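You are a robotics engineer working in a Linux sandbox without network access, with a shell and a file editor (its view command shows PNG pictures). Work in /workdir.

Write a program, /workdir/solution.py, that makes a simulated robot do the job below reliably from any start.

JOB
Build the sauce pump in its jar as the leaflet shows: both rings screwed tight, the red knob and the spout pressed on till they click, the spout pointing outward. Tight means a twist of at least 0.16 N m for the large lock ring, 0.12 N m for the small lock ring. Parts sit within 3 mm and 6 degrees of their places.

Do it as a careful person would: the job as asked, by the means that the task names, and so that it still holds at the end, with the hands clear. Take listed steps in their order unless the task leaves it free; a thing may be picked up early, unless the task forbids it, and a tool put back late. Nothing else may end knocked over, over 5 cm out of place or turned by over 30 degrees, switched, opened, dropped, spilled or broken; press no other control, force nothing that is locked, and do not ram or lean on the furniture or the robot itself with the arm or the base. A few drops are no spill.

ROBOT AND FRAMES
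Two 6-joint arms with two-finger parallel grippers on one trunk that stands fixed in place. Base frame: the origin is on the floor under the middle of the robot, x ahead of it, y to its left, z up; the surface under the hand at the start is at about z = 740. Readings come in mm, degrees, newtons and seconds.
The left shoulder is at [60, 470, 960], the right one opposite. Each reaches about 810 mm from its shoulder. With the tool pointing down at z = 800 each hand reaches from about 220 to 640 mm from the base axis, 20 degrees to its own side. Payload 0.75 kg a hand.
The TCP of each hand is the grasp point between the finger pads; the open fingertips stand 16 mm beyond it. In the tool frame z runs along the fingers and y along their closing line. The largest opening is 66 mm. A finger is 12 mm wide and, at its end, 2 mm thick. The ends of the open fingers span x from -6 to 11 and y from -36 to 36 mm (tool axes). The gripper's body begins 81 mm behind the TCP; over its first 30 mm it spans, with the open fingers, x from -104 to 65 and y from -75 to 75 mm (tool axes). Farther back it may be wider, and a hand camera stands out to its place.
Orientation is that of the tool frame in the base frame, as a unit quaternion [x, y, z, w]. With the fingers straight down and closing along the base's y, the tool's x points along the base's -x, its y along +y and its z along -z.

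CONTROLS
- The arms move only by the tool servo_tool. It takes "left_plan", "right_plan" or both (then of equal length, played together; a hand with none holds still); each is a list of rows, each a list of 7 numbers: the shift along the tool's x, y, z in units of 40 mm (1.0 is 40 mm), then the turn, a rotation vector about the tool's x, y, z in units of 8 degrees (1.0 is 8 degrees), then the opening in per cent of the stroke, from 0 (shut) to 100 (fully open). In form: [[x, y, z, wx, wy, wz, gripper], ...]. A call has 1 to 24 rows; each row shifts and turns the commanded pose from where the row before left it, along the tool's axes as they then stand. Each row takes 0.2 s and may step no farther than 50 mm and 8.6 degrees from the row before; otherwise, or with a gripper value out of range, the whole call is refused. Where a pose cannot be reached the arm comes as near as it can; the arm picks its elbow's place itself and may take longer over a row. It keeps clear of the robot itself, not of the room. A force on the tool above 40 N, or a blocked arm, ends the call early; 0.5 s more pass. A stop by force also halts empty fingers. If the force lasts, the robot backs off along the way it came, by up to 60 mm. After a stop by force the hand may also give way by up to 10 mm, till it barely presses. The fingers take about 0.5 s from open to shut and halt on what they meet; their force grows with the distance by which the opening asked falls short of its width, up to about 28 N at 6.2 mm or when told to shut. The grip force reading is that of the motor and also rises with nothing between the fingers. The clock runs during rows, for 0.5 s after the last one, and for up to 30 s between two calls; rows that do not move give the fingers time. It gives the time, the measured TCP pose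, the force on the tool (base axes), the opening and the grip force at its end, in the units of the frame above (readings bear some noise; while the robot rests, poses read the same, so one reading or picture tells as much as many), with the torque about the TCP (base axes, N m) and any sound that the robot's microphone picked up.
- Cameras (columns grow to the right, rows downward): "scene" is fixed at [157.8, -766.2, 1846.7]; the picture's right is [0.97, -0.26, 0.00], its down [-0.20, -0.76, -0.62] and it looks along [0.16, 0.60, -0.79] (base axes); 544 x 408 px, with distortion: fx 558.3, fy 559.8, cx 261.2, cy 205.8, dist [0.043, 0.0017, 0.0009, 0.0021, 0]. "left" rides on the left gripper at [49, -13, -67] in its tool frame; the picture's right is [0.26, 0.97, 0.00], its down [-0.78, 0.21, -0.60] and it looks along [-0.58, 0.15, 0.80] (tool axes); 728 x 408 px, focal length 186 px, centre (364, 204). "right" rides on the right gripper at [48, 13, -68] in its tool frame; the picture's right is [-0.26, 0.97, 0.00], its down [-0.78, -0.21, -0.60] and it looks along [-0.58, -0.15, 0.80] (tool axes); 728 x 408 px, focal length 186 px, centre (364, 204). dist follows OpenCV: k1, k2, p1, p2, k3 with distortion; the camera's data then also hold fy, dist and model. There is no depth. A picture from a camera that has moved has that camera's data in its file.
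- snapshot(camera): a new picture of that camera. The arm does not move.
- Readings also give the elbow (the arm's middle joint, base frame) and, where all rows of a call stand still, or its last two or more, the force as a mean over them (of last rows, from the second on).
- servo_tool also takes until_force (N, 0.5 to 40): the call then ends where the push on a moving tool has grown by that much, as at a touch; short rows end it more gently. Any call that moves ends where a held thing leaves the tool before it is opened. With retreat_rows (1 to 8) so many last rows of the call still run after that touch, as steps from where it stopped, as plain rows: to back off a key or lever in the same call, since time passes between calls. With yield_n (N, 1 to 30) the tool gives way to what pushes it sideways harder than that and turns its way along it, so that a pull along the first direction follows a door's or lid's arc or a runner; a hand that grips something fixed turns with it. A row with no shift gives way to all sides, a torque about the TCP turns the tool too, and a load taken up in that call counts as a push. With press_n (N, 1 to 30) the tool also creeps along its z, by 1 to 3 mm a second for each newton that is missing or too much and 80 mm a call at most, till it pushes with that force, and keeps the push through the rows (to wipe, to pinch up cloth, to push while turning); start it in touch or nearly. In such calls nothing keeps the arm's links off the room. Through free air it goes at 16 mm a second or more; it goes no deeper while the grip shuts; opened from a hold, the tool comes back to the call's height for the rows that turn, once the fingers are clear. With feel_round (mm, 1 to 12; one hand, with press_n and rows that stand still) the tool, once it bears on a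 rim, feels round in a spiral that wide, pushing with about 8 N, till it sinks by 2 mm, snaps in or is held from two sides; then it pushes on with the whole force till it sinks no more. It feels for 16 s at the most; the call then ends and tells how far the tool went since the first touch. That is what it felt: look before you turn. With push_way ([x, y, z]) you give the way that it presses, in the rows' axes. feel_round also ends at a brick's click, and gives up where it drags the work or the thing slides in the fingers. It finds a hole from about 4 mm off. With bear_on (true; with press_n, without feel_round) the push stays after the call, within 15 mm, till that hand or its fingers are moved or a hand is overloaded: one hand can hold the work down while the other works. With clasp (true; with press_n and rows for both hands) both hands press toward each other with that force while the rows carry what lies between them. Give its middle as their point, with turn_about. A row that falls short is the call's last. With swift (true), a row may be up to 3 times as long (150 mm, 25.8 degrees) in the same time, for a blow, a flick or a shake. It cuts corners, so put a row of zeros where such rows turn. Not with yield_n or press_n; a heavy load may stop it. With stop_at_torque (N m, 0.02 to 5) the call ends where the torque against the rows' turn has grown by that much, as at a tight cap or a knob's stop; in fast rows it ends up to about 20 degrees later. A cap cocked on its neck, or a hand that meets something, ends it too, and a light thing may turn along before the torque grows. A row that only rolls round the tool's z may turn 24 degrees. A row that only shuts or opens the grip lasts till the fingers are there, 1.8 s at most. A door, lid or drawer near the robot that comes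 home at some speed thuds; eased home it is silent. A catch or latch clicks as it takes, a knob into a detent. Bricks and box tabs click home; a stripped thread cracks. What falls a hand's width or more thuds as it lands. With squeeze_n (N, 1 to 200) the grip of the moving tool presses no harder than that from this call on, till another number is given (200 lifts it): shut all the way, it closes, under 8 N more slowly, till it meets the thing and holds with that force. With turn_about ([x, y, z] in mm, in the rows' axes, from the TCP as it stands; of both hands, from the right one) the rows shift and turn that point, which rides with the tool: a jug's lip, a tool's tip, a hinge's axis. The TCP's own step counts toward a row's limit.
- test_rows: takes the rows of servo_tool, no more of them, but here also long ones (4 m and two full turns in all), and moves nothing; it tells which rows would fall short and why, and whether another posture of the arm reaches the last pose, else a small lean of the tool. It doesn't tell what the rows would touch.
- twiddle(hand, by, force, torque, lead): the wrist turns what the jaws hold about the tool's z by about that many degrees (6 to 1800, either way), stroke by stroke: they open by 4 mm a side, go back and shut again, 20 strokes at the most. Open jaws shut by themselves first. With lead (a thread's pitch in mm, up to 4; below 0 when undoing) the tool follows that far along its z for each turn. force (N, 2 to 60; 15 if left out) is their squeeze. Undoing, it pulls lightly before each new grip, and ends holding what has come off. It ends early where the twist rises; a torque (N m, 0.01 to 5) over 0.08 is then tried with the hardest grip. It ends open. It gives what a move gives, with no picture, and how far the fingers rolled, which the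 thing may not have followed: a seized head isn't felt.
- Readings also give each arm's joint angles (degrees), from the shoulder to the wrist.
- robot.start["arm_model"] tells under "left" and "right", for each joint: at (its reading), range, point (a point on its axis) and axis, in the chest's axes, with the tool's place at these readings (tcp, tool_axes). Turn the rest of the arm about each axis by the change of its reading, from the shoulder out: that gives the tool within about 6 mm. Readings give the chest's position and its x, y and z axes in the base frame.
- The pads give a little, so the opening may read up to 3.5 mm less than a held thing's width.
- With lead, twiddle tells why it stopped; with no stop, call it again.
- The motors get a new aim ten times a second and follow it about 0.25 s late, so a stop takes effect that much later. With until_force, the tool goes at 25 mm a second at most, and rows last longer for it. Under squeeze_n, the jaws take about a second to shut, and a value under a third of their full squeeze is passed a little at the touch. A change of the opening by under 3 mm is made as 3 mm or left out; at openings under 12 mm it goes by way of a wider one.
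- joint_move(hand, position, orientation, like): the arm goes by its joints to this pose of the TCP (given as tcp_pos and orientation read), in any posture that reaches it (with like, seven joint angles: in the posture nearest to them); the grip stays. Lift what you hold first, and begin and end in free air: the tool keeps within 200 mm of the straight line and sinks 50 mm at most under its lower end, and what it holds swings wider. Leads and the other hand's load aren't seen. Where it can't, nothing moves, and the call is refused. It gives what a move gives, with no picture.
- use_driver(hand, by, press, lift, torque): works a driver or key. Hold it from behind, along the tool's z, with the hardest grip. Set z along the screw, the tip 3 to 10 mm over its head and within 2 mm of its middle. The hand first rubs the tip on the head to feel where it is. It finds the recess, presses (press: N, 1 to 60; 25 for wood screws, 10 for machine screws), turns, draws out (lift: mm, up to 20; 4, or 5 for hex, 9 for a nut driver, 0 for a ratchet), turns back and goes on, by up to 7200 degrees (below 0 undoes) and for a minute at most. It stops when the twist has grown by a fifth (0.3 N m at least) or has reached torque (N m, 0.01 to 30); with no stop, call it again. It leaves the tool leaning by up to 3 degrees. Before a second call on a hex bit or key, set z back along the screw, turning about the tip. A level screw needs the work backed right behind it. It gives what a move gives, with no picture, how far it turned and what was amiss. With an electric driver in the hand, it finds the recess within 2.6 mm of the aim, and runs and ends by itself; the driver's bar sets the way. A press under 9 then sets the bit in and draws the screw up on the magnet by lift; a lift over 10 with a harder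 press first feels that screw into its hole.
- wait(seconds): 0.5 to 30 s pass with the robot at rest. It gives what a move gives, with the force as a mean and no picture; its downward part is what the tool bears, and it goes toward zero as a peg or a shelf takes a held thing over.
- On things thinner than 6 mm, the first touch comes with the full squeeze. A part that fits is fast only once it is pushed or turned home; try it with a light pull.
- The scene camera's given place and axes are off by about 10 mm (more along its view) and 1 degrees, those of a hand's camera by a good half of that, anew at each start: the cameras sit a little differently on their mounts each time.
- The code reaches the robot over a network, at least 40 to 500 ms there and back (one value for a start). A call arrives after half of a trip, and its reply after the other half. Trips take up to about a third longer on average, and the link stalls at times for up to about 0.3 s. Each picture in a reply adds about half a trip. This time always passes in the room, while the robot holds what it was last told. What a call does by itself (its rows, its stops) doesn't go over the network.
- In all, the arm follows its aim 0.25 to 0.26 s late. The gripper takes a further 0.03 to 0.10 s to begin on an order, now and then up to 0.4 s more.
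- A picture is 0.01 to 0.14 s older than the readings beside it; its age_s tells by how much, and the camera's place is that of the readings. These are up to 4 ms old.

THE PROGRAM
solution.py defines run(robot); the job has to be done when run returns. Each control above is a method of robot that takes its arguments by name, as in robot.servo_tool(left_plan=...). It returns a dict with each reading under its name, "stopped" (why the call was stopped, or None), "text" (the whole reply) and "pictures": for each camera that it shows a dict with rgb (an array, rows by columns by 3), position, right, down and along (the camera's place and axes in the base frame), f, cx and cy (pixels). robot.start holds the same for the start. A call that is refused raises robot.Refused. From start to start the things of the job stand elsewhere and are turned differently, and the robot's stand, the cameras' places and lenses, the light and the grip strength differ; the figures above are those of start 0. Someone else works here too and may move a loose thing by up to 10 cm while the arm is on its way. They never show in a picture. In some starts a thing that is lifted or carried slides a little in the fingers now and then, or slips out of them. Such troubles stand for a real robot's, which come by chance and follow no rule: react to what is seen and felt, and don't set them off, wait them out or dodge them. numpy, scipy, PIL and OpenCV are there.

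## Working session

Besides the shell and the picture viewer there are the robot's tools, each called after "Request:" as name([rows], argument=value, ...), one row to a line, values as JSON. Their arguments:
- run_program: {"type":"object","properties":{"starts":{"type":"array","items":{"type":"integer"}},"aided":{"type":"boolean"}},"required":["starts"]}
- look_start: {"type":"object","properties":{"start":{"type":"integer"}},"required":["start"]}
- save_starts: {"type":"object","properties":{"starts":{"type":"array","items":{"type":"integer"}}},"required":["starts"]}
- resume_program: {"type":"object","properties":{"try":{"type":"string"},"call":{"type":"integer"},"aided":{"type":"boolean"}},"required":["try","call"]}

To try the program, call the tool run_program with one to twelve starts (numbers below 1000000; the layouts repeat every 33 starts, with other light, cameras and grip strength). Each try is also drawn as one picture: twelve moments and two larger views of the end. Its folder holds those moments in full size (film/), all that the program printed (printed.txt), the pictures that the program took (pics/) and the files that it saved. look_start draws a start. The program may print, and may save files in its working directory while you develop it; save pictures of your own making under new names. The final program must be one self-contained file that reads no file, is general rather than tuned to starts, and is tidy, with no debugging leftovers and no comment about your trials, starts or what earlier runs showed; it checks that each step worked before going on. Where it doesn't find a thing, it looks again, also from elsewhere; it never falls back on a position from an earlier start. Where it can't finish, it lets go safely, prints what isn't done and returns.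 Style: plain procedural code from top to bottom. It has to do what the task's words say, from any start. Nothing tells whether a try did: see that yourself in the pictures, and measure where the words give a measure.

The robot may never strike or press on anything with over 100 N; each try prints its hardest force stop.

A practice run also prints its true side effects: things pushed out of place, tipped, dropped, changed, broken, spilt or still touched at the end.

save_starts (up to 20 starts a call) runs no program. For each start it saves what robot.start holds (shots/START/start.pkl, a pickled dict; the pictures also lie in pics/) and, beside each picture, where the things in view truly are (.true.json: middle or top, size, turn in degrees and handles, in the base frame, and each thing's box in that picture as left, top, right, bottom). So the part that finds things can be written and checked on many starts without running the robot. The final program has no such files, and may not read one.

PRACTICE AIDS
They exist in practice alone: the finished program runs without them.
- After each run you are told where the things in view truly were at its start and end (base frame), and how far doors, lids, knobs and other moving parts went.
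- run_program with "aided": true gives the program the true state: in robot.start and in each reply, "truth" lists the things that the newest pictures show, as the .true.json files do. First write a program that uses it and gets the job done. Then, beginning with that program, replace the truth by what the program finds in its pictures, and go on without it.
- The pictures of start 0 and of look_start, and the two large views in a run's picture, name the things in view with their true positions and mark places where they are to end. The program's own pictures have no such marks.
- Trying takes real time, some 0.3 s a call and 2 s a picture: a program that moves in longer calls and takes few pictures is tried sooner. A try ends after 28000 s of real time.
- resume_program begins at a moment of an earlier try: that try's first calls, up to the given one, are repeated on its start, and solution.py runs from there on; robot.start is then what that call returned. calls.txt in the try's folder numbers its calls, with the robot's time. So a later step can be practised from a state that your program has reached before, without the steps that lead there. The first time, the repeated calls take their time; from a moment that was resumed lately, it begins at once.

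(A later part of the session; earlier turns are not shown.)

```bash
cat /tmp/bash_jobs.1000/f7b255cab031/stdout | tail -80; cat /tmp/bash_jobs.1000/f7b255cab031/stderr | tail -20; cd /workdir; wc -l src/*
```

```text
101 101s [ 420. -279.] parks ['body', 'spring', 'rod', 'lid'] relays ['body', 'spring', 'rod', 'lid', 'small ring'] arcs [320, 140] hard [('body', '37.3'), ('body', '25.5'), ('lid', '18.7'), ('small ring', '18.7'), ('second collar
105 265s [354.  36.] parks ['lid', 'first collar', 'small ball', 'lid', 'spout', 'spout'] relays ['lid', 'spout', 'spout'] arcs [320, 190] hard [('lid', '17.2'), ('spout', '31.5'), ('spout', '25.1'), ('spout', '18.9')] 
111 540s [354. -60.] parks ['knob', 'bush', 'large ball', 'lid', 'lid', 'lid', 'lid', 'lid', 'lid', 'lid', 'lid'] relays ['lid', 'lid', 'lid', 'lid', 'lid', 'lid', 'lid', 'lid'] arcs [] hard [('lid', '45.1'), ('lid', '47.3'), ('li
114 45s [330.   0.] parks ['knob', 'second collar', 'large ball', 'lid', 'spout'] relays ['lid', 'spout'] arcs [320, 270] hard [('body', '19.7'), ('lid', '21.6'), ('spout', '22.9')] 
120 48s [366.   0.] parks ['lid', 'second collar', 'spout'] relays ['spout'] arcs [320, 250] hard [('body', '28.3'), ('spout', '31.2')] 
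123 32s [330.   0.] parks ['second collar', 'small ball', 'spout'] relays ['large ball', 'small ring'] arcs [320, 270] hard [('large ring', '18.1')] 
127 34s [318.   0.] parks ['spring', 'second collar', 'spout'] relays ['spout'] arcs [320, 270] hard [('body', '21.4'), ('spout', '20.6')] 
130 26s [366.   0.] parks ['lid', 'knob', 'bush', 'first collar', 'second collar', 'lid'] relays ['lid'] arcs [320, 250] hard [('body', '28.1'), ('lid', '21.1')] 

real	10m41.400s
user	18m6.838s
sys	0m0.895s
  174 src/a_kin.py
  103 src/a_shapes.py
  161 src/b_cam.py
   79 src/c_calib.py
  198 src/d_move.py
  219 src/e_plan.py
  248 src/f_find.py
  312 src/g_hand.py
  113 src/h_jar.py
  299 src/i_build.py
 1906 total
```

```bash
cd /workdir; cat src/a_kin.py src/a_shapes.py src/b_cam.py
```

```text
"""Builds the sauce pump in its jar, step by step as the leaflet shows.

Lengths are in mm. A pose is a 4 x 4 matrix in the base frame. "True" poses are
the readings corrected by the joint offsets that the hand cameras reveal.
"""
from contextlib import suppress
from functools import cache
from itertools import islice

import cv2
import numpy as np
from scipy import ndimage
from scipy.spatial import ConvexHull, cKDTree
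from scipy.spatial.transform import Rotation

HANDS = ("left", "right")
UPPER_ARM, ELBOW_OFFSET, FOREARM, HAND = np.hypot(300, 60), np.arctan2(60, 300), 300.0, 200.0
JOINT_LOW = np.radians([-170, -100, 6, -170, 6, -170])
JOINT_HIGH = np.radians([170, 68, 172, 170, 123, 170])
STROKE = 66.0
# The robot keeps each of these points of its hand and wrist ahead of or above an edge of its own stand, given as x and z.
HAND_HULL = np.array([[x, side * y, z] for side in (1, -1) for xs, y, z in (
    ((-5, 10), 36, 16), ((-15, 15), 57, -25), ((-15, 15), 57, -52), ((-15, 15), 57, -80), ((49,), 30, -64),
    ((-85, -50, -15, 45), 39, -81), ((-85, 45), 39, -115), ((-85, 45), 39, -150)) for x in xs] + [[0, 0, -HAND]] * 2)
STAND_EDGES = np.array([[179, 825]] * (len(HAND_HULL) - 2) + [[145, 985], [215, 850]])
WEIGHTS = {"body": 0.44, "large ring": 0.22, "lid": 0.17}
UP = np.array([0.0, 0.0, 1.0])

state = {"table": 740.0, "mat tone": np.float32([4.85, 0.2, 0.2]), "fallen": set(), "lost": {}, "leeway": 0, "clicks": 0}
arms = {hand: {} for hand in HANDS}
places = {}
built = []


# ---------------------------------------------------------------- geometry

def turn(axis, angle):
    i, j = [(1, 2), (2, 0), (0, 1)][axis]
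    matrix = np.eye(3)
    matrix[i, i] = matrix[j, j] = np.cos(angle)
    matrix[j, i] = np.sin(angle)
    matrix[i, j] = -matrix[j, i]
    return matrix


def make_pose(position, rotation=np.eye(3)):
    pose = np.eye(4)
    pose[:3, :3], pose[:3, 3] = rotation, position
    return pose


def upright(x, y, z, yaw=0.0):
    return make_pose([x, y, z], turn(2, yaw))


def inverse(pose):
    return np.linalg.inv(pose)


def shifted(pose, shift):
    return make_pose(pose[:3, 3] + shift, pose[:3, :3])


def small_pose(values):
    return make_pose(values[:3], cv2.Rodrigues(np.array(values[3:6], float))[0])


def nudge(frame, values):
    return frame @ small_pose(values) @ inverse(frame)


def apply(pose, points):
    return np.asarray(points) @ pose[:3, :3].T + pose[:3, 3]


def unit(vectors):
    return vectors / np.maximum(np.linalg.norm(vectors, axis=-1, keepdims=True), 1e-9)


def wrap(angle):
    return (angle + np.pi) % (2 * np.pi) - np.pi


def yaw_of(pose):
    return np.arctan2(pose[1, 0], pose[0, 0])


def tilt_of(pose):
    return np.degrees(np.arccos(np.clip(pose[2, 2], -1, 1)))


def pointing(heading, lean=0.0, roll=0.0):
    """Tool axes: fingers down, leaning toward heading (degrees), the camera behind them."""
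    return turn(2, np.radians(heading)) @ turn(1, np.radians(180 - lean)) @ turn(2, np.radians(roll))


def robust_fit(residuals, values, spread, scales, prior=None):
    """Gauss-Newton with Cauchy weights of the given scales and a Gaussian prior."""
    values, spread = np.array(values, float), np.asarray(spread, float)
    prior = values.copy() if prior is None else prior
    for scale in scales:
        miss = residuals(values)
        slopes = np.array([(residuals(values + step) - miss) / 1e-4 for step in np.diag(spread * 1e-4)]).T
        weights = 1 / (scale ** 2 + miss ** 2)
        normal = slopes.T @ (slopes * weights[:, None]) + np.eye(len(values))
        values -= spread * np.linalg.solve(normal, slopes.T @ (miss * weights) + (values - prior) / spread)
    return values, spread * np.sqrt(np.diag(np.linalg.inv(normal)))


# ---------------------------------------------------------------- the arms

def forward(hand, joints):
    forearm = turn(2, joints[0]) @ turn(1, joints[1] + joints[2])
    rotation = forearm @ turn(2, joints[3]) @ turn(1, joints[4]) @ turn(2, joints[5])
    return make_pose(elbow_of(hand, joints) + FOREARM * forearm[:, 2] + HAND * rotation[:, 2], rotation)


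def elbow_of(hand, joints):
    slope = joints[1] + ELBOW_OFFSET
    way = [np.sin(slope) * np.cos(joints[0]), np.sin(slope) * np.sin(joints[0]), np.cos(slope)]
    return arms[hand]["shoulder"] + UPPER_ARM * np.array(way)


def joints_for(hand, pose):
    wrist = pose[:3, 3] - HAND * pose[:3, 2] - arms[hand]["shoulder"]
    span = min(np.linalg.norm(wrist), UPPER_ARM + FOREARM)
    waist = np.arctan2(wrist[1], wrist[0])
    rise = np.arccos(np.clip((UPPER_ARM ** 2 + span ** 2 - FOREARM ** 2) / (2 * UPPER_ARM * span), -1, 1))
    bend = np.arccos(np.clip((span ** 2 - UPPER_ARM ** 2 - FOREARM ** 2) / (2 * UPPER_ARM * FOREARM), -1, 1))
    shoulder = np.arctan2(np.hypot(*wrist[:2]), wrist[2]) - rise - ELBOW_OFFSET
    elbow = bend + ELBOW_OFFSET
    rest = (turn(2, waist) @ turn(1, shoulder + elbow)).T @ pose[:3, :3]
    return np.array([waist, shoulder, elbow, np.arctan2(rest[1, 2], rest[0, 2]),
                     np.arccos(np.clip(rest[2, 2], -1, 1)), np.arctan2(rest[2, 1], -rest[2, 0])])


def readings_for(hand, pose):
    """The joint readings at which the hand truly has this pose."""
    return joints_for(hand, shifted(pose, -arms[hand]["base"])) - arms[hand]["offsets"]


def shoulder_load(hand, pose, name):
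    """What the arm and a part weigh on the shoulder, in kg mm; it can lift about 1050."""
    points = np.array([elbow_of(hand, joints_for(hand, pose)), pose[:3, 3] - HAND * pose[:3, 2], pose[:3, 3]])
    return np.linalg.norm((points - arms[hand]["shoulder"])[:, :2], axis=1) @ [0.77, 0.7, 0.28 + WEIGHTS.get(name, 0.05)]


def reach_margin(hand, pose):
    """Degrees to the nearest limit: of a joint, the stretched elbow, the shoulder's strength or the robot's stand."""
    joints = readings_for(hand, pose)
    stretch = joints[2] + min(arms[hand]["offsets"][2], 0) - ELBOW_OFFSET - np.radians(11)
    margin = np.degrees(min(stretch, (joints - JOINT_LOW).min(), (JOINT_HIGH - joints).min()))
    if arms[hand]["load"] in WEIGHTS:
        margin = min(margin, (1035 - shoulder_load(hand, pose, arms[hand]["load"])) / 10)
    if pose[0, 3] < 450:
        beyond = apply(forward(hand, joints), HAND_HULL)[:, [0, 2]] - STAND_EDGES
        margin = min(margin, (np.linalg.norm(beyond.clip(0), axis=1).min() - 4) / 3)
    return margin


def read_pose(reply, hand):
    return make_pose(reply[hand + "_tcp_pos"], Rotation.from_quat(reply[hand + "_orientation"]).as_matrix())


def true_pose(hand, joints=None):
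    joints = arms[hand]["joints"] if joints is None else joints
    return shifted(forward(hand, joints + arms[hand]["offsets"]), arms[hand]["base"])


def camera_pose(picture):
    axes = np.column_stack([picture["right"], picture["down"], picture["along"]])
    return make_pose(picture["position"], Rotation.from_matrix(axes).as_matrix())


# ---------------------------------------------------------------- shapes

def outline(half_x, half_y, corner, z, x=0.0):
    """A closed rectangle with round corners, lying level."""
    angles = (np.arange(33) + 0.5) * np.pi / 16
    way = np.column_stack([np.cos(angles), np.sin(angles)])
    flat = np.sign(way) * [half_x - corner, half_y - corner] + corner * 1.003 * way + [x, 0]
    return np.column_stack([flat, np.full(33, float(z))])


def circle(radius, z, x=0.0):
    return outline(radius, radius, radius, z, x)


def solid(low, high):
    """The convex body between two rings of corners, with its planes: the sides first, then both ends."""
    if np.allclose(low[0], low[-1]):
        low, high = low[:-1], high[:-1]
    normals = np.cross(np.roll(low, -1, 0) - low + np.roll(high, -1, 0) - high, high - low)
    ends = [np.cross(ring[len(ring) // 4] - ring[0], ring[len(ring) // 2] - ring[0]) for ring in (low, high)]
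    normals, through = unit(np.vstack([normals, *ends])), np.vstack([low, low[0], high[0]])
    normals *= np.sign(((through - (low + high).mean(0) / 2) * normals).sum(1))[:, None]
    return {"rings": (low, high), "planes": np.column_stack([normals, -(normals * through).sum(1)])}


def slab(half_x, half_y, corner, low, high, x=0.0):
    return solid(outline(half_x, half_y, corner, low, x), outline(half_x, half_y, corner, high, x))


def post(radius, low, high, x=0.0):
    return slab(radius, radius, radius, low, high, x)


def pipe(radius, start, end):
    axes = Rotation.align_vectors(np.subtract(end, start), UP)[0].as_matrix()
    return solid(*(circle(radius, 0) @ axes.T + point for point in (start, end)))


def block(x, y, z):
    return solid(*(np.array([[x[i], y[j], height] for i, j in ((0, 0), (1, 0), (1, 1), (0, 1))], float) for height in z))


def rims(*solids):
    return [np.vstack([ring, ring[:1]]) for piece in solids for ring in piece["rings"]]


def make_shape(solids, lines=(), sides=None, clear=(), **more):
    """solids hide what is behind them, clear ones only stand in the way; lines and sides show as edges."""
    bulk = [*solids, *clear]
    corners = np.vstack([ring for piece in bulk for ring in piece["rings"]])
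    return {"solids": solids, "lines": list(lines), "sides": solids if sides is None else sides, "bulk": bulk,
            "corners": corners, "middle": (corners.min(0) + corners.max(0)) / 2, "channels": np.float32([1, 1, 0.6]), **more}


def turned_shape(steps, hole=None, **more):
    """A round part from its steps, each (radius, low, high), and the hole in its top."""
    solids = [post(*step) for step in steps]
    return make_shape(solids, rims(*solids) + ([circle(hole, steps[-1][2])] if hole else []), **more)


def ball_shape(radius):
    return make_shape([post(0.85 * radius, 0, 2 * radius)], sides=[], mirror=radius, channels=np.float32([0, 2, 1]))


LARGE_TUBE, SMALL_TUBE, TUBE_TOP = -30.0, 36.3, 132.0
SPOUT_BEND = [(0, 0, 33), (0, 0, 48), (3.5, 0, 56.5), (12, 0, 60), (47, 0, 60), (56, 0, 56.5), (68.5, 0, 40)]

SHAPES = {
    "jar": make_shape([slab(80, 55, 19, 0, 10.2)], rims(slab(80, 55, 19, 0, 10.2)) + [outline(69.4, 44.4, 12, 112)],
                      clear=[slab(70, 45, 12, 0, 112)]),
    "body": make_shape([slab(52, 21, 11, 0, 14), post(18, 14, TUBE_TOP, LARGE_TUBE), post(11.5, 14, TUBE_TOP, SMALL_TUBE)],
                       [outline(52, 21, 11, 14), circle(18, TUBE_TOP, LARGE_TUBE), circle(14.8, TUBE_TOP, LARGE_TUBE),
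                        circle(11.5, TUBE_TOP, SMALL_TUBE), circle(8.9, TUBE_TOP, SMALL_TUBE)], []),
    "large ball": ball_shape(9.5),
    "small ball": ball_shape(7),
    "spring": turned_shape([(13.7, 0, 45)]),
    "rod": make_shape([post(14.7, 0, 10), post(5, 10, 113.5)], rims(post(14.7, 0, 10)) + [circle(3.7, 115)]),
    "lid": make_shape([slab(72, 47, 13.5, 5, 9), slab(57, 25, 12, 9, 22, -1)],
                      rims(slab(72, 47, 13.5, 5, 9)) + [outline(57, 25, 12, 22, -1), circle(18.8, 22, LARGE_TUBE),
                                                        circle(12.2, 22, SMALL_TUBE)], [], clear=[slab(66, 41, 10, 0, 5)]),
    "bush": turned_shape([(14, 0, 7.3), (17.5, 7.3, 10.7), (8.6, 10.7, 22.7)], 5.5),
    "large ring": turned_shape([(23.5, 0, 28)], 10.1),
    "small ring": turned_shape([(16.7, 0, 15)], 12.2),
    "first collar": turned_shape([(12, 0, 10.3)], 5.3),
    "second collar": turned_shape([(12, 0, 10.3)], 5.3),
    "spout": make_shape([post(7.5, 0, 16), post(11.5, 16, 31)] + [pipe(6, *ends) for ends in zip(SPOUT_BEND, SPOUT_BEND[1:])],
                        rims(post(11.5, 16, 31)) + [circle(7.5, 0)]),
    "knob": make_shape([post(19.8, 0, 16.5), solid(circle(19.8, 16.5), circle(9, 21.5))], rims(post(19.8, 0, 16.5)),
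                       [post(19.8, 0, 16.5)]),
    "drying block": make_shape([slab(80, 25, 6, 0, 20)], rims(slab(80, 25, 6, 0, 20)), []),
}
ROUND = [name for name in SHAPES if name not in ("jar", "body", "lid", "spout", "drying block")]
ENCLOSED = ("large ball", "small ball", "spring")

# Sections of a finger from its tip back: z, then x from back to front, then y from the inner face out.
FINGER = [(15, -1.2, 8.1, 0, 1.5), (-25, -15.6, 16.4, 3.9, 19.3), (-42, -22, 21, 5.6, 29), (-60, -28, 21, 7.3, 29),
          (-81, -28, 20, 7.3, 29)]
FINGER_EDGES = [(-24.44, 6.37, -50), (-1.13, 0, 14.71), (8.05, 0.17, 15.13), (8.05, 1.38, 15.13), (16.26, 19.19, -25)]
PAD = np.array([2.0, 0, 11])
# The bulky parts of a hand: its camera, its body and its wrist.
PALM = [block((28, 66), (-34, 34), (-81, -56)), block((-104, 65), (-75, 75), (-150, -81)), block((-45, 45), (-45, 45), (-240, -150))]


# ---------------------------------------------------------------- pictures

def place_view(view):
    view["tool"] = true_pose(view["hand"], view["joints"])
    view["pose"] = view["tool"] @ arms[view["hand"]]["mount"]
    return view


def pixel_rays(view, pixels):
    flat = (np.asarray(pixels, float) - view["centre"]) / view["f"]
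    return unit(np.concatenate([flat, np.ones_like(flat[..., :1])], -1))


def project(view, points):
    local = (points - view["pose"][:3, 3]) @ view["pose"][:3, :3]
    return local[..., :2] / np.maximum(local[..., 2:], 1e-3) * view["f"] + view["centre"]


def sample(image, pixels):
    pixels = pixels.astype(np.float32)
    return cv2.remap(image, pixels[..., 0], pixels[..., 1], cv2.INTER_LINEAR, borderMode=cv2.BORDER_REPLICATE)


def tones(view):
    """The picture as log brightness, green over red and green over blue."""
    if "tones" not in view:
        red, green, blue = np.log(cv2.GaussianBlur(view["rgb"].astype(np.float32), (0, 0), 0.6) + 25).transpose(2, 0, 1)
        view["tones"] = np.dstack([0.3 * red + 0.5 * green + 0.2 * blue, green - red, green - blue])
    return view["tones"]


@cache
def finger_solids(width):
    solids = []
    for side in (1, -1):
        rings = [np.array([[x, side * (width / 2 + y), z] for x, y in
                           ((back, inner), (front, inner), (front, outer), (back, outer))])
                 for z, back, front, inner, outer in FINGER]
        solids += [solid(low, high) for low, high in zip(rings[1:], rings)]
    return solids


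def mask_of(view, things):
    """1 where the picture shows something else than the things, each given as (pose, solids)."""
    mask = np.ones(view["rgb"].shape[:2], np.uint8)
    for pose, solids in things:
        for piece in solids:
            corners = apply(pose, np.vstack(piece["rings"]))
            corners = project(view, corners[(corners - view["pose"][:3, 3]) @ view["pose"][:3, 2] > 1])
            if len(corners):
                cv2.fillConvexPoly(mask, cv2.convexHull(np.clip(corners, -9000, 9000).round().astype(np.int32)), 0)
    return cv2.erode(mask, np.ones((7, 7)))


def finger_mask(view):
    if "clear" not in view:
        view["clear"] = mask_of(view, [(view["tool"], finger_solids(view["width"]))])
    return view["clear"]


# ---------------------------------------------------------------- fitting shapes to edges

def hidden(points, eye, solids, margin):
    """Which points have one of the convex solids, grown by the margin, between them and the eye."""
    result = np.zeros(len(points), bool)
    for piece in solids:
        normals, offsets = piece["planes"][:, :3], piece["planes"][:, 3] - margin
        here, there = points @ normals.T + offsets, normals @ eye + offsets
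        share = here / np.where(here == there, 1e-9, here - there)
        result |= np.where(here > there, share, 0).max(1).clip(0) < np.where(here <= there, share, 1).min(1).clip(None, 1)
    return result


def along(line, spacing):
    """Evenly spaced points of a polyline, with its direction at each."""
    lengths = np.r_[0, np.cumsum(np.linalg.norm(np.diff(line, axis=0), axis=1))]
    count = int(np.clip(lengths[-1] / spacing, 2, 70))
    places = (np.arange(count) + 0.5) / count * lengths[-1]
    before, after = (np.array([np.interp(places + step, lengths, axis) for axis in line.T]).T for step in (-0.5, 0.5))
    return np.hstack([(before + after) / 2, unit(after - before)])


def visible_edges(shape, pose, view, names):
    """Points and directions of the shape's edges that the view can show, in the shape's frame."""
    eye = apply(inverse(pose), view["pose"][:3, 3])
    spacing = max(1.5, 3 * np.linalg.norm(eye - shape["middle"]) / view["f"])
    lines = list(shape["lines"])
    for piece in shape["sides"]:
        low, high = piece["rings"]
        facing = piece["planes"][:-2] @ np.r_[eye, 1] > 0
        lines += [np.array([low[k], high[k]]) for k in np.flatnonzero(facing != np.roll(facing, 1))]
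    if "mirror" in shape:
        axis = unit(unit(eye - shape["middle"]) + pose[2, :3])
        lines.append(shape["middle"] + shape["mirror"] * (0.6 * axis + Rotation.align_vectors(axis, UP)[0].apply(circle(0.8, 0))))
    edges = np.vstack([along(line, spacing) for line in lines])
    if "mirror" not in shape:
        edges = edges[~hidden(edges[:, :3], eye, shape["solids"], -0.25)]
    for name, (place, solids) in {"fingers": (view["tool"], finger_solids(view["width"])), **view["things"]}.items():
        if name not in names:
            local = inverse(place)
            edges = edges[~hidden(apply(local @ pose, edges[:, :3]), apply(local, view["pose"][:3, 3]), solids, 0.7)]
    pixels = project(view, apply(pose, edges[:, :3]))
    return edges[((pixels > 3) & (pixels < np.array(view["rgb"].shape[1::-1]) - 4)).all(1)]


def edge_profiles(shape, pose, view, names, reach, frame):
    """For each edge point: how its picture moves with the pose, and the contrast across the edge."""
    edges = visible_edges(shape, pose, view, names)
    points = edges[:, :3]
    pixels = project(view, apply(pose, points))
    way = unit(project(view, apply(pose, points + 0.1 * edges[:, 3:])) - pixels)
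    across = way[:, ::-1] * [1, -1]
    slopes = [((project(view, apply(pose @ nudge(frame, step), points)) - pixels) * across).sum(1) / 1e-4
              for step in np.eye(6) * 1e-4]
    steps = np.arange(-2 * reach - 1, 2 * reach + 2) / 2
    if len(points) == 0:
        return np.zeros((0, 6)), np.zeros((0, len(steps) - 2))
    places = pixels[:, None] + across[:, None] * steps[:, None]
    values = sum(sample(tones(view), places + shift * way[:, None]) for shift in (-1, 0, 1)) / 3
    return np.array(slopes).T, np.linalg.norm((values[:, 2:] - values[:, :-2]) * shape["channels"], axis=2)


def fit_edges(shape, poses, views, spread, names, search=20, frame=np.eye(4)):
    """Moves the shape of the named things, posed for each view, onto the edges in the pictures.

    spread is how far it may be off, along and about the frame's axes. Returns the
    correction, the share of edge points that were found, and their number.
    """
    spread, moved = np.asarray(spread, float) + 1e-6, np.zeros(6)
    random = np.random.default_rng(0)
    for stage, reach in enumerate((search, 5, 4) if search else (5, 4)):
        found = [edge_profiles(shape, pose @ nudge(frame, moved), view, names, reach, frame)
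                 for pose, view in zip(poses, views)]
        slopes, contrast = np.vstack([f[0] for f in found]) * spread, np.vstack([f[1] for f in found])
        if len(slopes) < 8:
            return np.eye(4), 0.0, 0
        strength = contrast ** 2 / (contrast ** 2 + 0.07 ** 2)
        rows, offsets, guess = np.arange(len(slopes)), np.arange(-2 * reach, 2 * reach + 1) / 2, np.zeros(6)
        if search and stage == 0:
            some = rows[:: 1 + len(rows) // 400]
            crowd = np.zeros((1, 6))
            for width, blur in ((1, reach / 4), (0.4, reach / 6), (0.15, reach / 12), (0.05, 1)):
                smooth = ndimage.gaussian_filter1d(strength, blur) - ndimage.gaussian_filter1d(strength, 4 * blur + 4)
                smooth[:, [0, -1]] = 0
                crowd = np.vstack([crowd, np.resize(crowd, (900, 6)) + width * random.normal(size=(900, 6))])
                columns = np.clip(2 * (crowd @ slopes[some].T + reach) + 0.5, 0, 4 * reach).astype(int)
                crowd = crowd[np.argsort(0.002 * (crowd ** 2).sum(1) - smooth[some, columns].mean(1))[:20]]
            guess = crowd[0]
        for scale in (1.5, 1.0, 0.7, 0.7):
            weighted = np.sqrt(contrast) * np.exp(-0.5 * ((offsets - (slopes @ guess)[:, None]) / (1.5 * scale)) ** 2)
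            weighted[:, 1:-1] *= (contrast[:, 1:-1] >= contrast[:, 2:]) & (contrast[:, 1:-1] > contrast[:, :-2])
            best = weighted[:, 1:-1].argmax(1) + 1
            before, peak, after = (contrast[rows, best + k] for k in (-1, 0, 1))
            target = offsets[best] + np.clip(0.25 * (after - before) / np.maximum(2 * peak - before - after, 1e-6), -0.3, 0.3)
            support = strength[rows, best] / (1 + ((target - slopes @ guess) / scale) ** 2) ** 2
            weights = support * 0.5
            guess = np.linalg.solve(slopes.T @ (slopes * weights[:, None]) + np.eye(6), slopes.T @ (weights * target) - moved / spread)
        moved += guess * spread
    return nudge(frame, moved), support.mean(), len(support)
```

```bash
cd /workdir; cat src/c_calib.py src/d_move.py
```

```text
# ---------------------------------------------------------------- calibration

def find_mount(hand, views):
    """Finds where the camera sits on the hand from the outline of the fingers."""
    line = np.array(FINGER_EDGES) + [0, views[0]["width"] / 2, 0]
    lines = [piece * [1, side, 1] for side in (1, -1) for piece in (line[:2], line[1:3], line[3:])]
    shape = {**make_shape(finger_solids(views[0]["width"]), lines, []), "solids": []}
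    tries = [(start, *fit_edges(shape, [view["tool"] @ start for view in views], views, [4, 4, 4] + [0.007] * 3, ["fingers"], 40))
             for start in map(make_pose, [np.zeros(3), *(6 * np.eye(3)), *(-6 * np.eye(3))])]
    start, correction, share, _ = max(tries, key=lambda found: found[2])
    arms[hand]["mount"] = inverse(start @ correction) @ arms[hand]["mount"]
    return share


def find_features(view, pitch):
    """SIFT features of the picture as a camera would see it that looks ahead and down by the pitch."""
    size, focal = 900, 290.0
    axes = (turn(1, np.radians(90 + pitch)) @ turn(2, -np.pi / 2)).T @ view["pose"][:3, :3]
    flat = (np.dstack(np.meshgrid(np.arange(size), np.arange(size))) - size / 2) / focal
    rays = np.dstack([flat, np.ones((size, size))]) @ axes
    pixels = (rays[..., :2] / np.maximum(rays[..., 2:], 1e-3) * view["f"] + view["centre"]).astype(np.float32)
    grey = cv2.remap(cv2.cvtColor(view["rgb"], cv2.COLOR_RGB2GRAY), pixels, None, cv2.INTER_CUBIC)
    mask = cv2.erode(cv2.remap(finger_mask(view), pixels, None, cv2.INTER_NEAREST), np.ones((11, 11)))
    sift = cv2.SIFT_create(900, contrastThreshold=0.025)
    points = {point.pt: cv2.KeyPoint(*point.pt, point.size, 0, point.response, point.octave) for point in sift.detect(grey, mask)}
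    points, words = sift.compute(grey, [point for point in points.values() if point.size > 2.2])
    if words is None:
        return np.zeros((0, 3)), np.zeros((0, 128), np.float32)
    flat = (np.array([point.pt for point in points]) - 0.25 - size / 2) / focal
    return unit(np.column_stack([flat, np.ones(len(flat))]) @ axes), np.sqrt(words / words.sum(1, keepdims=True).clip(1))


def plane_miss(first, second, baseline):
    """How far two rays are from meeting, as an angle."""
    across_first, across_second = np.cross(baseline, first), np.cross(baseline, second)
    size = np.sqrt((across_first ** 2).sum(-1) + (across_second ** 2).sum(-1))
    return (across_first * second).sum(-1) / np.maximum(size, 1e-9)


def match_features(views, features):
    pairs = []
    for i in range(len(views)):
        for j in range(i):
            (rays_i, words_i), (rays_j, words_j) = features[i], features[j]
            pose_i, pose_j = views[i]["pose"], views[j]["pose"]
            if min(len(rays_i), len(rays_j)) < 10 or not 30 < np.linalg.norm(pose_i[:3, 3] - pose_j[:3, 3]) < 450:
                continue
            likeness = words_i @ words_j.T
            rows, best = np.arange(len(rays_i)), likeness.argmax(1)
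            top, mutual = likeness[rows, best], likeness.argmax(0)[best] == rows
            likeness[rows, best] = 0
            miss = plane_miss(rays_i @ pose_i[:3, :3].T, rays_j[best] @ pose_j[:3, :3].T, pose_j[:3, 3] - pose_i[:3, 3])
            good = np.flatnonzero(mutual & (1 - top < 0.5 * (1 - likeness.max(1))) & (top > 0.92) & (abs(miss) < 0.2))
            pairs += [(i, j, *rays_i[k], *rays_j[best[k]]) for k in good[:: 1 + len(good) // 80]]
    return np.array(pairs).reshape(-1, 8)


def calibrate(views):
    """Finds the joint offsets with which the rays of matched features meet; returns how many do."""
    for hand in HANDS:
        find_mount(hand, [place_view(view) for view in views if view["hand"] == hand][:6])
    mounts = [arms[hand]["mount"] for hand in HANDS]
    pairs = np.vstack([match_features(views, [find_features(place_view(view), pitch) for view in views]) for pitch in (30, 90)])
    first, second = pairs[:, 0].astype(int), pairs[:, 1].astype(int)

    def misses(values):
        for hand, mount, own in zip(HANDS, mounts, values.reshape(2, -1)):
            arms[hand].update(offsets=own[:6], mount=mount @ small_pose(own[6:12]), base=own[12:])
        poses = np.array([place_view(view)["pose"] for view in views])
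        return plane_miss(np.einsum("nij,nj->ni", poses[first, :3, :3], pairs[:, 2:5]),
                          np.einsum("nij,nj->ni", poses[second, :3, :3], pairs[:, 5:8]),
                          poses[second, :3, 3] - poses[first, :3, 3])

    spread = np.tile(np.r_[np.radians([1, 0.2, 0.2, 2.5, 2.5, 2.5]), [0.3] * 3, np.radians([0.15] * 3), [1.5] * 3], 2)
    values, _ = robust_fit(misses, np.zeros(30), spread / 8, np.r_[np.geomspace(0.06, 0.002, 14), [0.002] * 4])
    state["calibration"] = values, misses(values)
    return (abs(misses(values)) < 0.003).sum()


# ---------------------------------------------------------------- moving

# Friction holds each joint back by about this much, whichever way it turns.
PLAY = np.radians([0.1, 0.68, 0.34, 0.14, 0.15, 0.14])
# The joints sag by this much more for each 100 mm that the wrist is farther out.
SAG = np.radians([0, -0.3, 0.26, 0, -0.15, 0])
STIFFNESS = np.array([72e3, 255e3, 280e3, 48e3, 75e3, 20e3])


def start_arms(robot):
    state["robot"] = robot
    for hand in HANDS:
        pose = read_pose(robot.start, hand)
        mount = inverse(pose) @ camera_pose(robot.start["pictures"][hand])
        shoulder = np.add(robot.start["arm_model"][hand]["point"][1], robot.start["chest position"])
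        arms[hand].update({"shoulder": shoulder, "base": np.zeros(3), "offsets": np.zeros(6), "mount": mount,
                           "given mount": mount, "command": pose, "opening": STROKE, "way": np.zeros(6),
                           "lag": np.radians([0, -0.8, -0.3, 0, 0, 0]), "unsure": True, "load": None, "grip": None})
    take_readings(robot.start)
    state["view"] = view_of("left", robot.start["pictures"]["left"])


def take_readings(reply):
    for hand in HANDS:
        arm = arms[hand]
        arm["joints"] = joints_for(hand, read_pose(reply, hand))
        arm["width"] = reply[hand + "_grip_width"]
        arm["force"] = np.array(reply[hand + "_wrist_force"])
        if arm["load"]:
            places[arm["load"]] = true_pose(hand) @ arm["grip"]
    state["reply"] = reply
    state["clicks"] += any(sound in str(reply.get("heard")) for sound in ("snap", "click"))
    return reply


def forget_command(hand):
    """After a stop, or a call that steers by itself, the command lies only about at the measured pose."""
    arms[hand].update(command=forward(hand, arms[hand]["joints"] + arms[hand]["lag"] / 2), unsure=True)


def renew_command(hand):
    """Rows are steps from the commanded pose; where that is not known exactly, a move by the joints sets it."""
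    arm = arms[hand]
    if arm["unsure"]:
        pose = forward(hand, arm["joints"] + arm["lag"])
        with suppress(state["robot"].Refused):
            reply = state["robot"].joint_move(hand=hand, position=pose[:3, 3].tolist(), like=state["reply"][hand + "_joint angles"],
                                              orientation=Rotation.from_matrix(pose[:3, :3]).as_quat().tolist())
            arm.update(command=pose, unsure=bool(take_readings(reply)["stopped"]))


def rows_through(hand, poses):
    rows, last = [], arms[hand]["command"]
    for pose in poses:
        step = inverse(last) @ pose
        spin = Rotation.from_matrix(step[:3, :3]).as_rotvec()
        widest = 23 if abs(step[:3, 3]).max() < 1e-6 and abs(spin[:2]).max() < 1e-6 else 8.3
        count = int(max(np.linalg.norm(step[:3, 3]) / 48, np.degrees(np.linalg.norm(spin)) / widest)) + 1
        for k in range(count):
            shift = Rotation.from_rotvec(-spin * k / count).apply(step[:3, 3] / count)
            rows.append([*(shift / 40).round(8).tolist(), *(np.degrees(spin) / 8 / count).round(8).tolist(),
                         float(100 * arms[hand]["opening"] / STROKE)])
        last = pose
    return rows


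def send(commands, **options):
    """Plays commanded poses, {hand: [pose, ...]}; returns why the robot stopped, or None."""
    rows = {hand: rows_through(hand, poses) for hand, poses in commands.items()}
    length = max(map(len, rows.values()))
    for own in rows.values():
        own += [[0.0] * 6 + own[-1][6:]] * (length - len(own))
    for first in range(0, length, 24):
        plans = {hand + "_plan": own[first:first + 24] for hand, own in rows.items()}
        reply = take_readings(state["robot"].servo_tool(**plans, **options))
        if reply["stopped"] or "out of reach" in reply["text"]:
            for hand in commands:
                forget_command(hand)
            return reply["stopped"] or "out of reach"
    for hand, poses in commands.items():
        arms[hand]["command"] = poses[-1]
    return None


def joints_along(hand, start, goal, stride):
    """Joint readings on the straight way from one true pose to another; the wrist rolls within its range."""
    first, last = readings_for(hand, start), readings_for(hand, goal)
    swing = np.degrees(np.arccos(np.clip(start[:3, 2] @ goal[:3, 2], -1, 1)))
    twist = np.degrees(abs(wrap(last[0] - first[0]) - last[5] + first[5]))
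    count = int(max(np.linalg.norm(goal[:3, 3] - start[:3, 3]) / stride, np.hypot(swing, twist) / 7.5)) + 1
    path = []
    for share in np.arange(1, count + 1) / count:
        blend = start + share * (goal - start)
        joints = readings_for(hand, make_pose(blend[:3, 3], np.outer(unit(blend[:3, 2]), UP)))
        joints[5] = first[5] + share * (last[5] - first[5])
        path.append(joints)
    return path


def commands_along(hand, goals, stride, force):
    """Commanded poses that lead each joint by its sag, its friction and its share of the force to be exerted."""
    arm, commands = arms[hand], []
    before, start = arm["joints"], true_pose(hand)
    for goal in goals:
        for joints in joints_along(hand, start, goal, stride):
            moving = abs(joints - before) > np.radians([0.03, 0.04, 0.05, 0.1, 0.1, 0.2])
            arm["way"] = np.where(moving, np.sign(joints - before), arm["way"])
            before = np.where(moving, joints, before)
            work = np.array([apply(forward(hand, joints + step), PAD) @ force for step in [np.zeros(6), *(1e-4 * np.eye(6))]])
            strain = (work[1:] - work[0]) / 1e-4 / STIFFNESS
            arm["way"] = np.where((abs(strain) > PLAY / 2) & ~(moving & any(force[:2])), np.sign(strain), arm["way"])
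            out = UPPER_ARM * np.sin(joints[1] + ELBOW_OFFSET) + FOREARM * np.sin(joints[1] + joints[2])
            led = joints + arm["lag"] + SAG * (out - 450) / 100 + arm["way"] * PLAY + strain
            led[2] = max(led[2], ELBOW_OFFSET + 0.12)
            commands.append(forward(hand, led))
        start = goal
    return commands


def move_both(goals, stride=40.0, force=None, **options):
    """Moves the hands through true poses, {hand: [pose, ...]}, in touch with a force or in free air, where it learns their sag."""
    commands = {hand: commands_along(hand, poses, stride, 0 * UP if force is None else force) for hand, poses in goals.items()}
    stopped = send({hand: poses + poses[-1:] for hand, poses in commands.items()}, **options)
    if force is None and not stopped:
        for hand, poses in goals.items():
            miss = np.clip(readings_for(hand, poses[-1]) - arms[hand]["joints"], -0.02, 0.02)
            arms[hand]["lag"] = np.clip(arms[hand]["lag"] + 0.7 * miss, -0.035, 0.035)
    return stopped


def move(hand, *goals, **options):
    return move_both({hand: goals}, **options)


def aim_at(hand, goal, tip):
    """The goal or, where the tool already stands almost so, its present pose moved to bring the tip there."""
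    pose = true_pose(hand)
    if Rotation.from_matrix(pose[:3, :3].T @ goal[:3, :3]).magnitude() > np.radians(0.8):
        return goal
    return shifted(pose, apply(goal, tip) - apply(pose, tip))


def settle(hand, goal, tip=PAD, within=0.7, heights=()):
    """Comes down by way of the heights over the goal, till a point of the tool rests where the goal has it."""
    for height in (*heights, 0):
        move(hand, aim_at(hand, shifted(goal, height * UP), tip), stride=12)
    for _ in range(4):
        miss = apply(goal, tip) - apply(true_pose(hand), tip)
        if np.hypot(*miss[:2]) < within and abs(miss[2]) < 1.6 or move(hand, aim_at(hand, goal, tip), stride=12):
            break
    log('      settled', _, apply(true_pose(hand), tip) - apply(goal, tip))  #dev


def set_opening(hand, opening, rows=1, **options):
    arms[hand]["opening"] = float(np.clip(opening, 0, STROKE))
    send({hand: [arms[hand]["command"]] * rows}, **options)
    return arms[hand]["width"]


def roll(hand, angle, step, **options):
    """Rolls the hand about its own axis, by so many degrees a row."""
    angles = np.linspace(0, np.radians(angle), int(np.ceil(abs(angle) / step)) + 1)[1:]
    return send({hand: [arms[hand]["command"] @ upright(0, 0, 0, part) for part in angles]}, **options)


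def view_of(hand, picture):
    rotation = camera_pose(picture)[:3, :3] @ arms[hand]["given mount"][:3, :3].T
    joints = joints_for(hand, make_pose(state["reply"][hand + "_tcp_pos"], rotation))
    return place_view({"hand": hand, "rgb": np.asarray(picture["rgb"]), "f": picture["f"], "joints": joints,
                       "centre": np.array([picture["cx"], picture["cy"]]) - 0.5, "width": arms[hand]["width"],
                       "things": {name: (pose, SHAPES[name]["solids"]) for name, pose in places.items()}})


def look(hand):
    return view_of(hand, state["robot"].snapshot(camera=hand)["pictures"][hand])


# Hand poses of a look round: x, y to the hand's own side, height, heading toward the middle, lean, roll.
FIRST_SURVEY = [(300, 110, 230, 0, 0, 0), (380, 110, 210, 10, 35, 0), (450, 150, 200, 70, 10, 0), (450, 230, 200, -10, 20, 0),
                (440, 330, 230, 50, 30, 0), (490, 440, 200, 10, 25, 0), (330, 430, 210, -20, 10, 0),
                (290, 290, 220, 20, 30, 0), (380, 220, 240, -60, 10, 0)]
SECOND_SURVEY = [(330, 120, 195, 40, 10, 100), (510, 90, 200, 40, 35, 120), (550, 250, 200, 25, 25, 120),
                 (540, 400, 200, 10, 15, 120), (380, 400, 195, 0, 0, 100), (300, 260, 195, 20, 0, 60)]


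def survey(stations):
    """Both hands pass the stations on their own sides, half a round apart, and take pictures."""
    views = []
    for hand in HANDS:
        renew_command(hand)
    for k in range(len(stations)):
        goals = {}
        for hand, side, ahead in (("left", 1, len(stations) // 2), ("right", -1, 0)):
            x, y, height, heading, lean, spin = stations[(k + ahead) % len(stations)]
            goals[hand] = [make_pose([x, side * y, state["table"] + height], pointing(-side * heading, lean, side * spin))]
        move_both(goals)
        views += [look(hand) for hand in HANDS]
    return views
```

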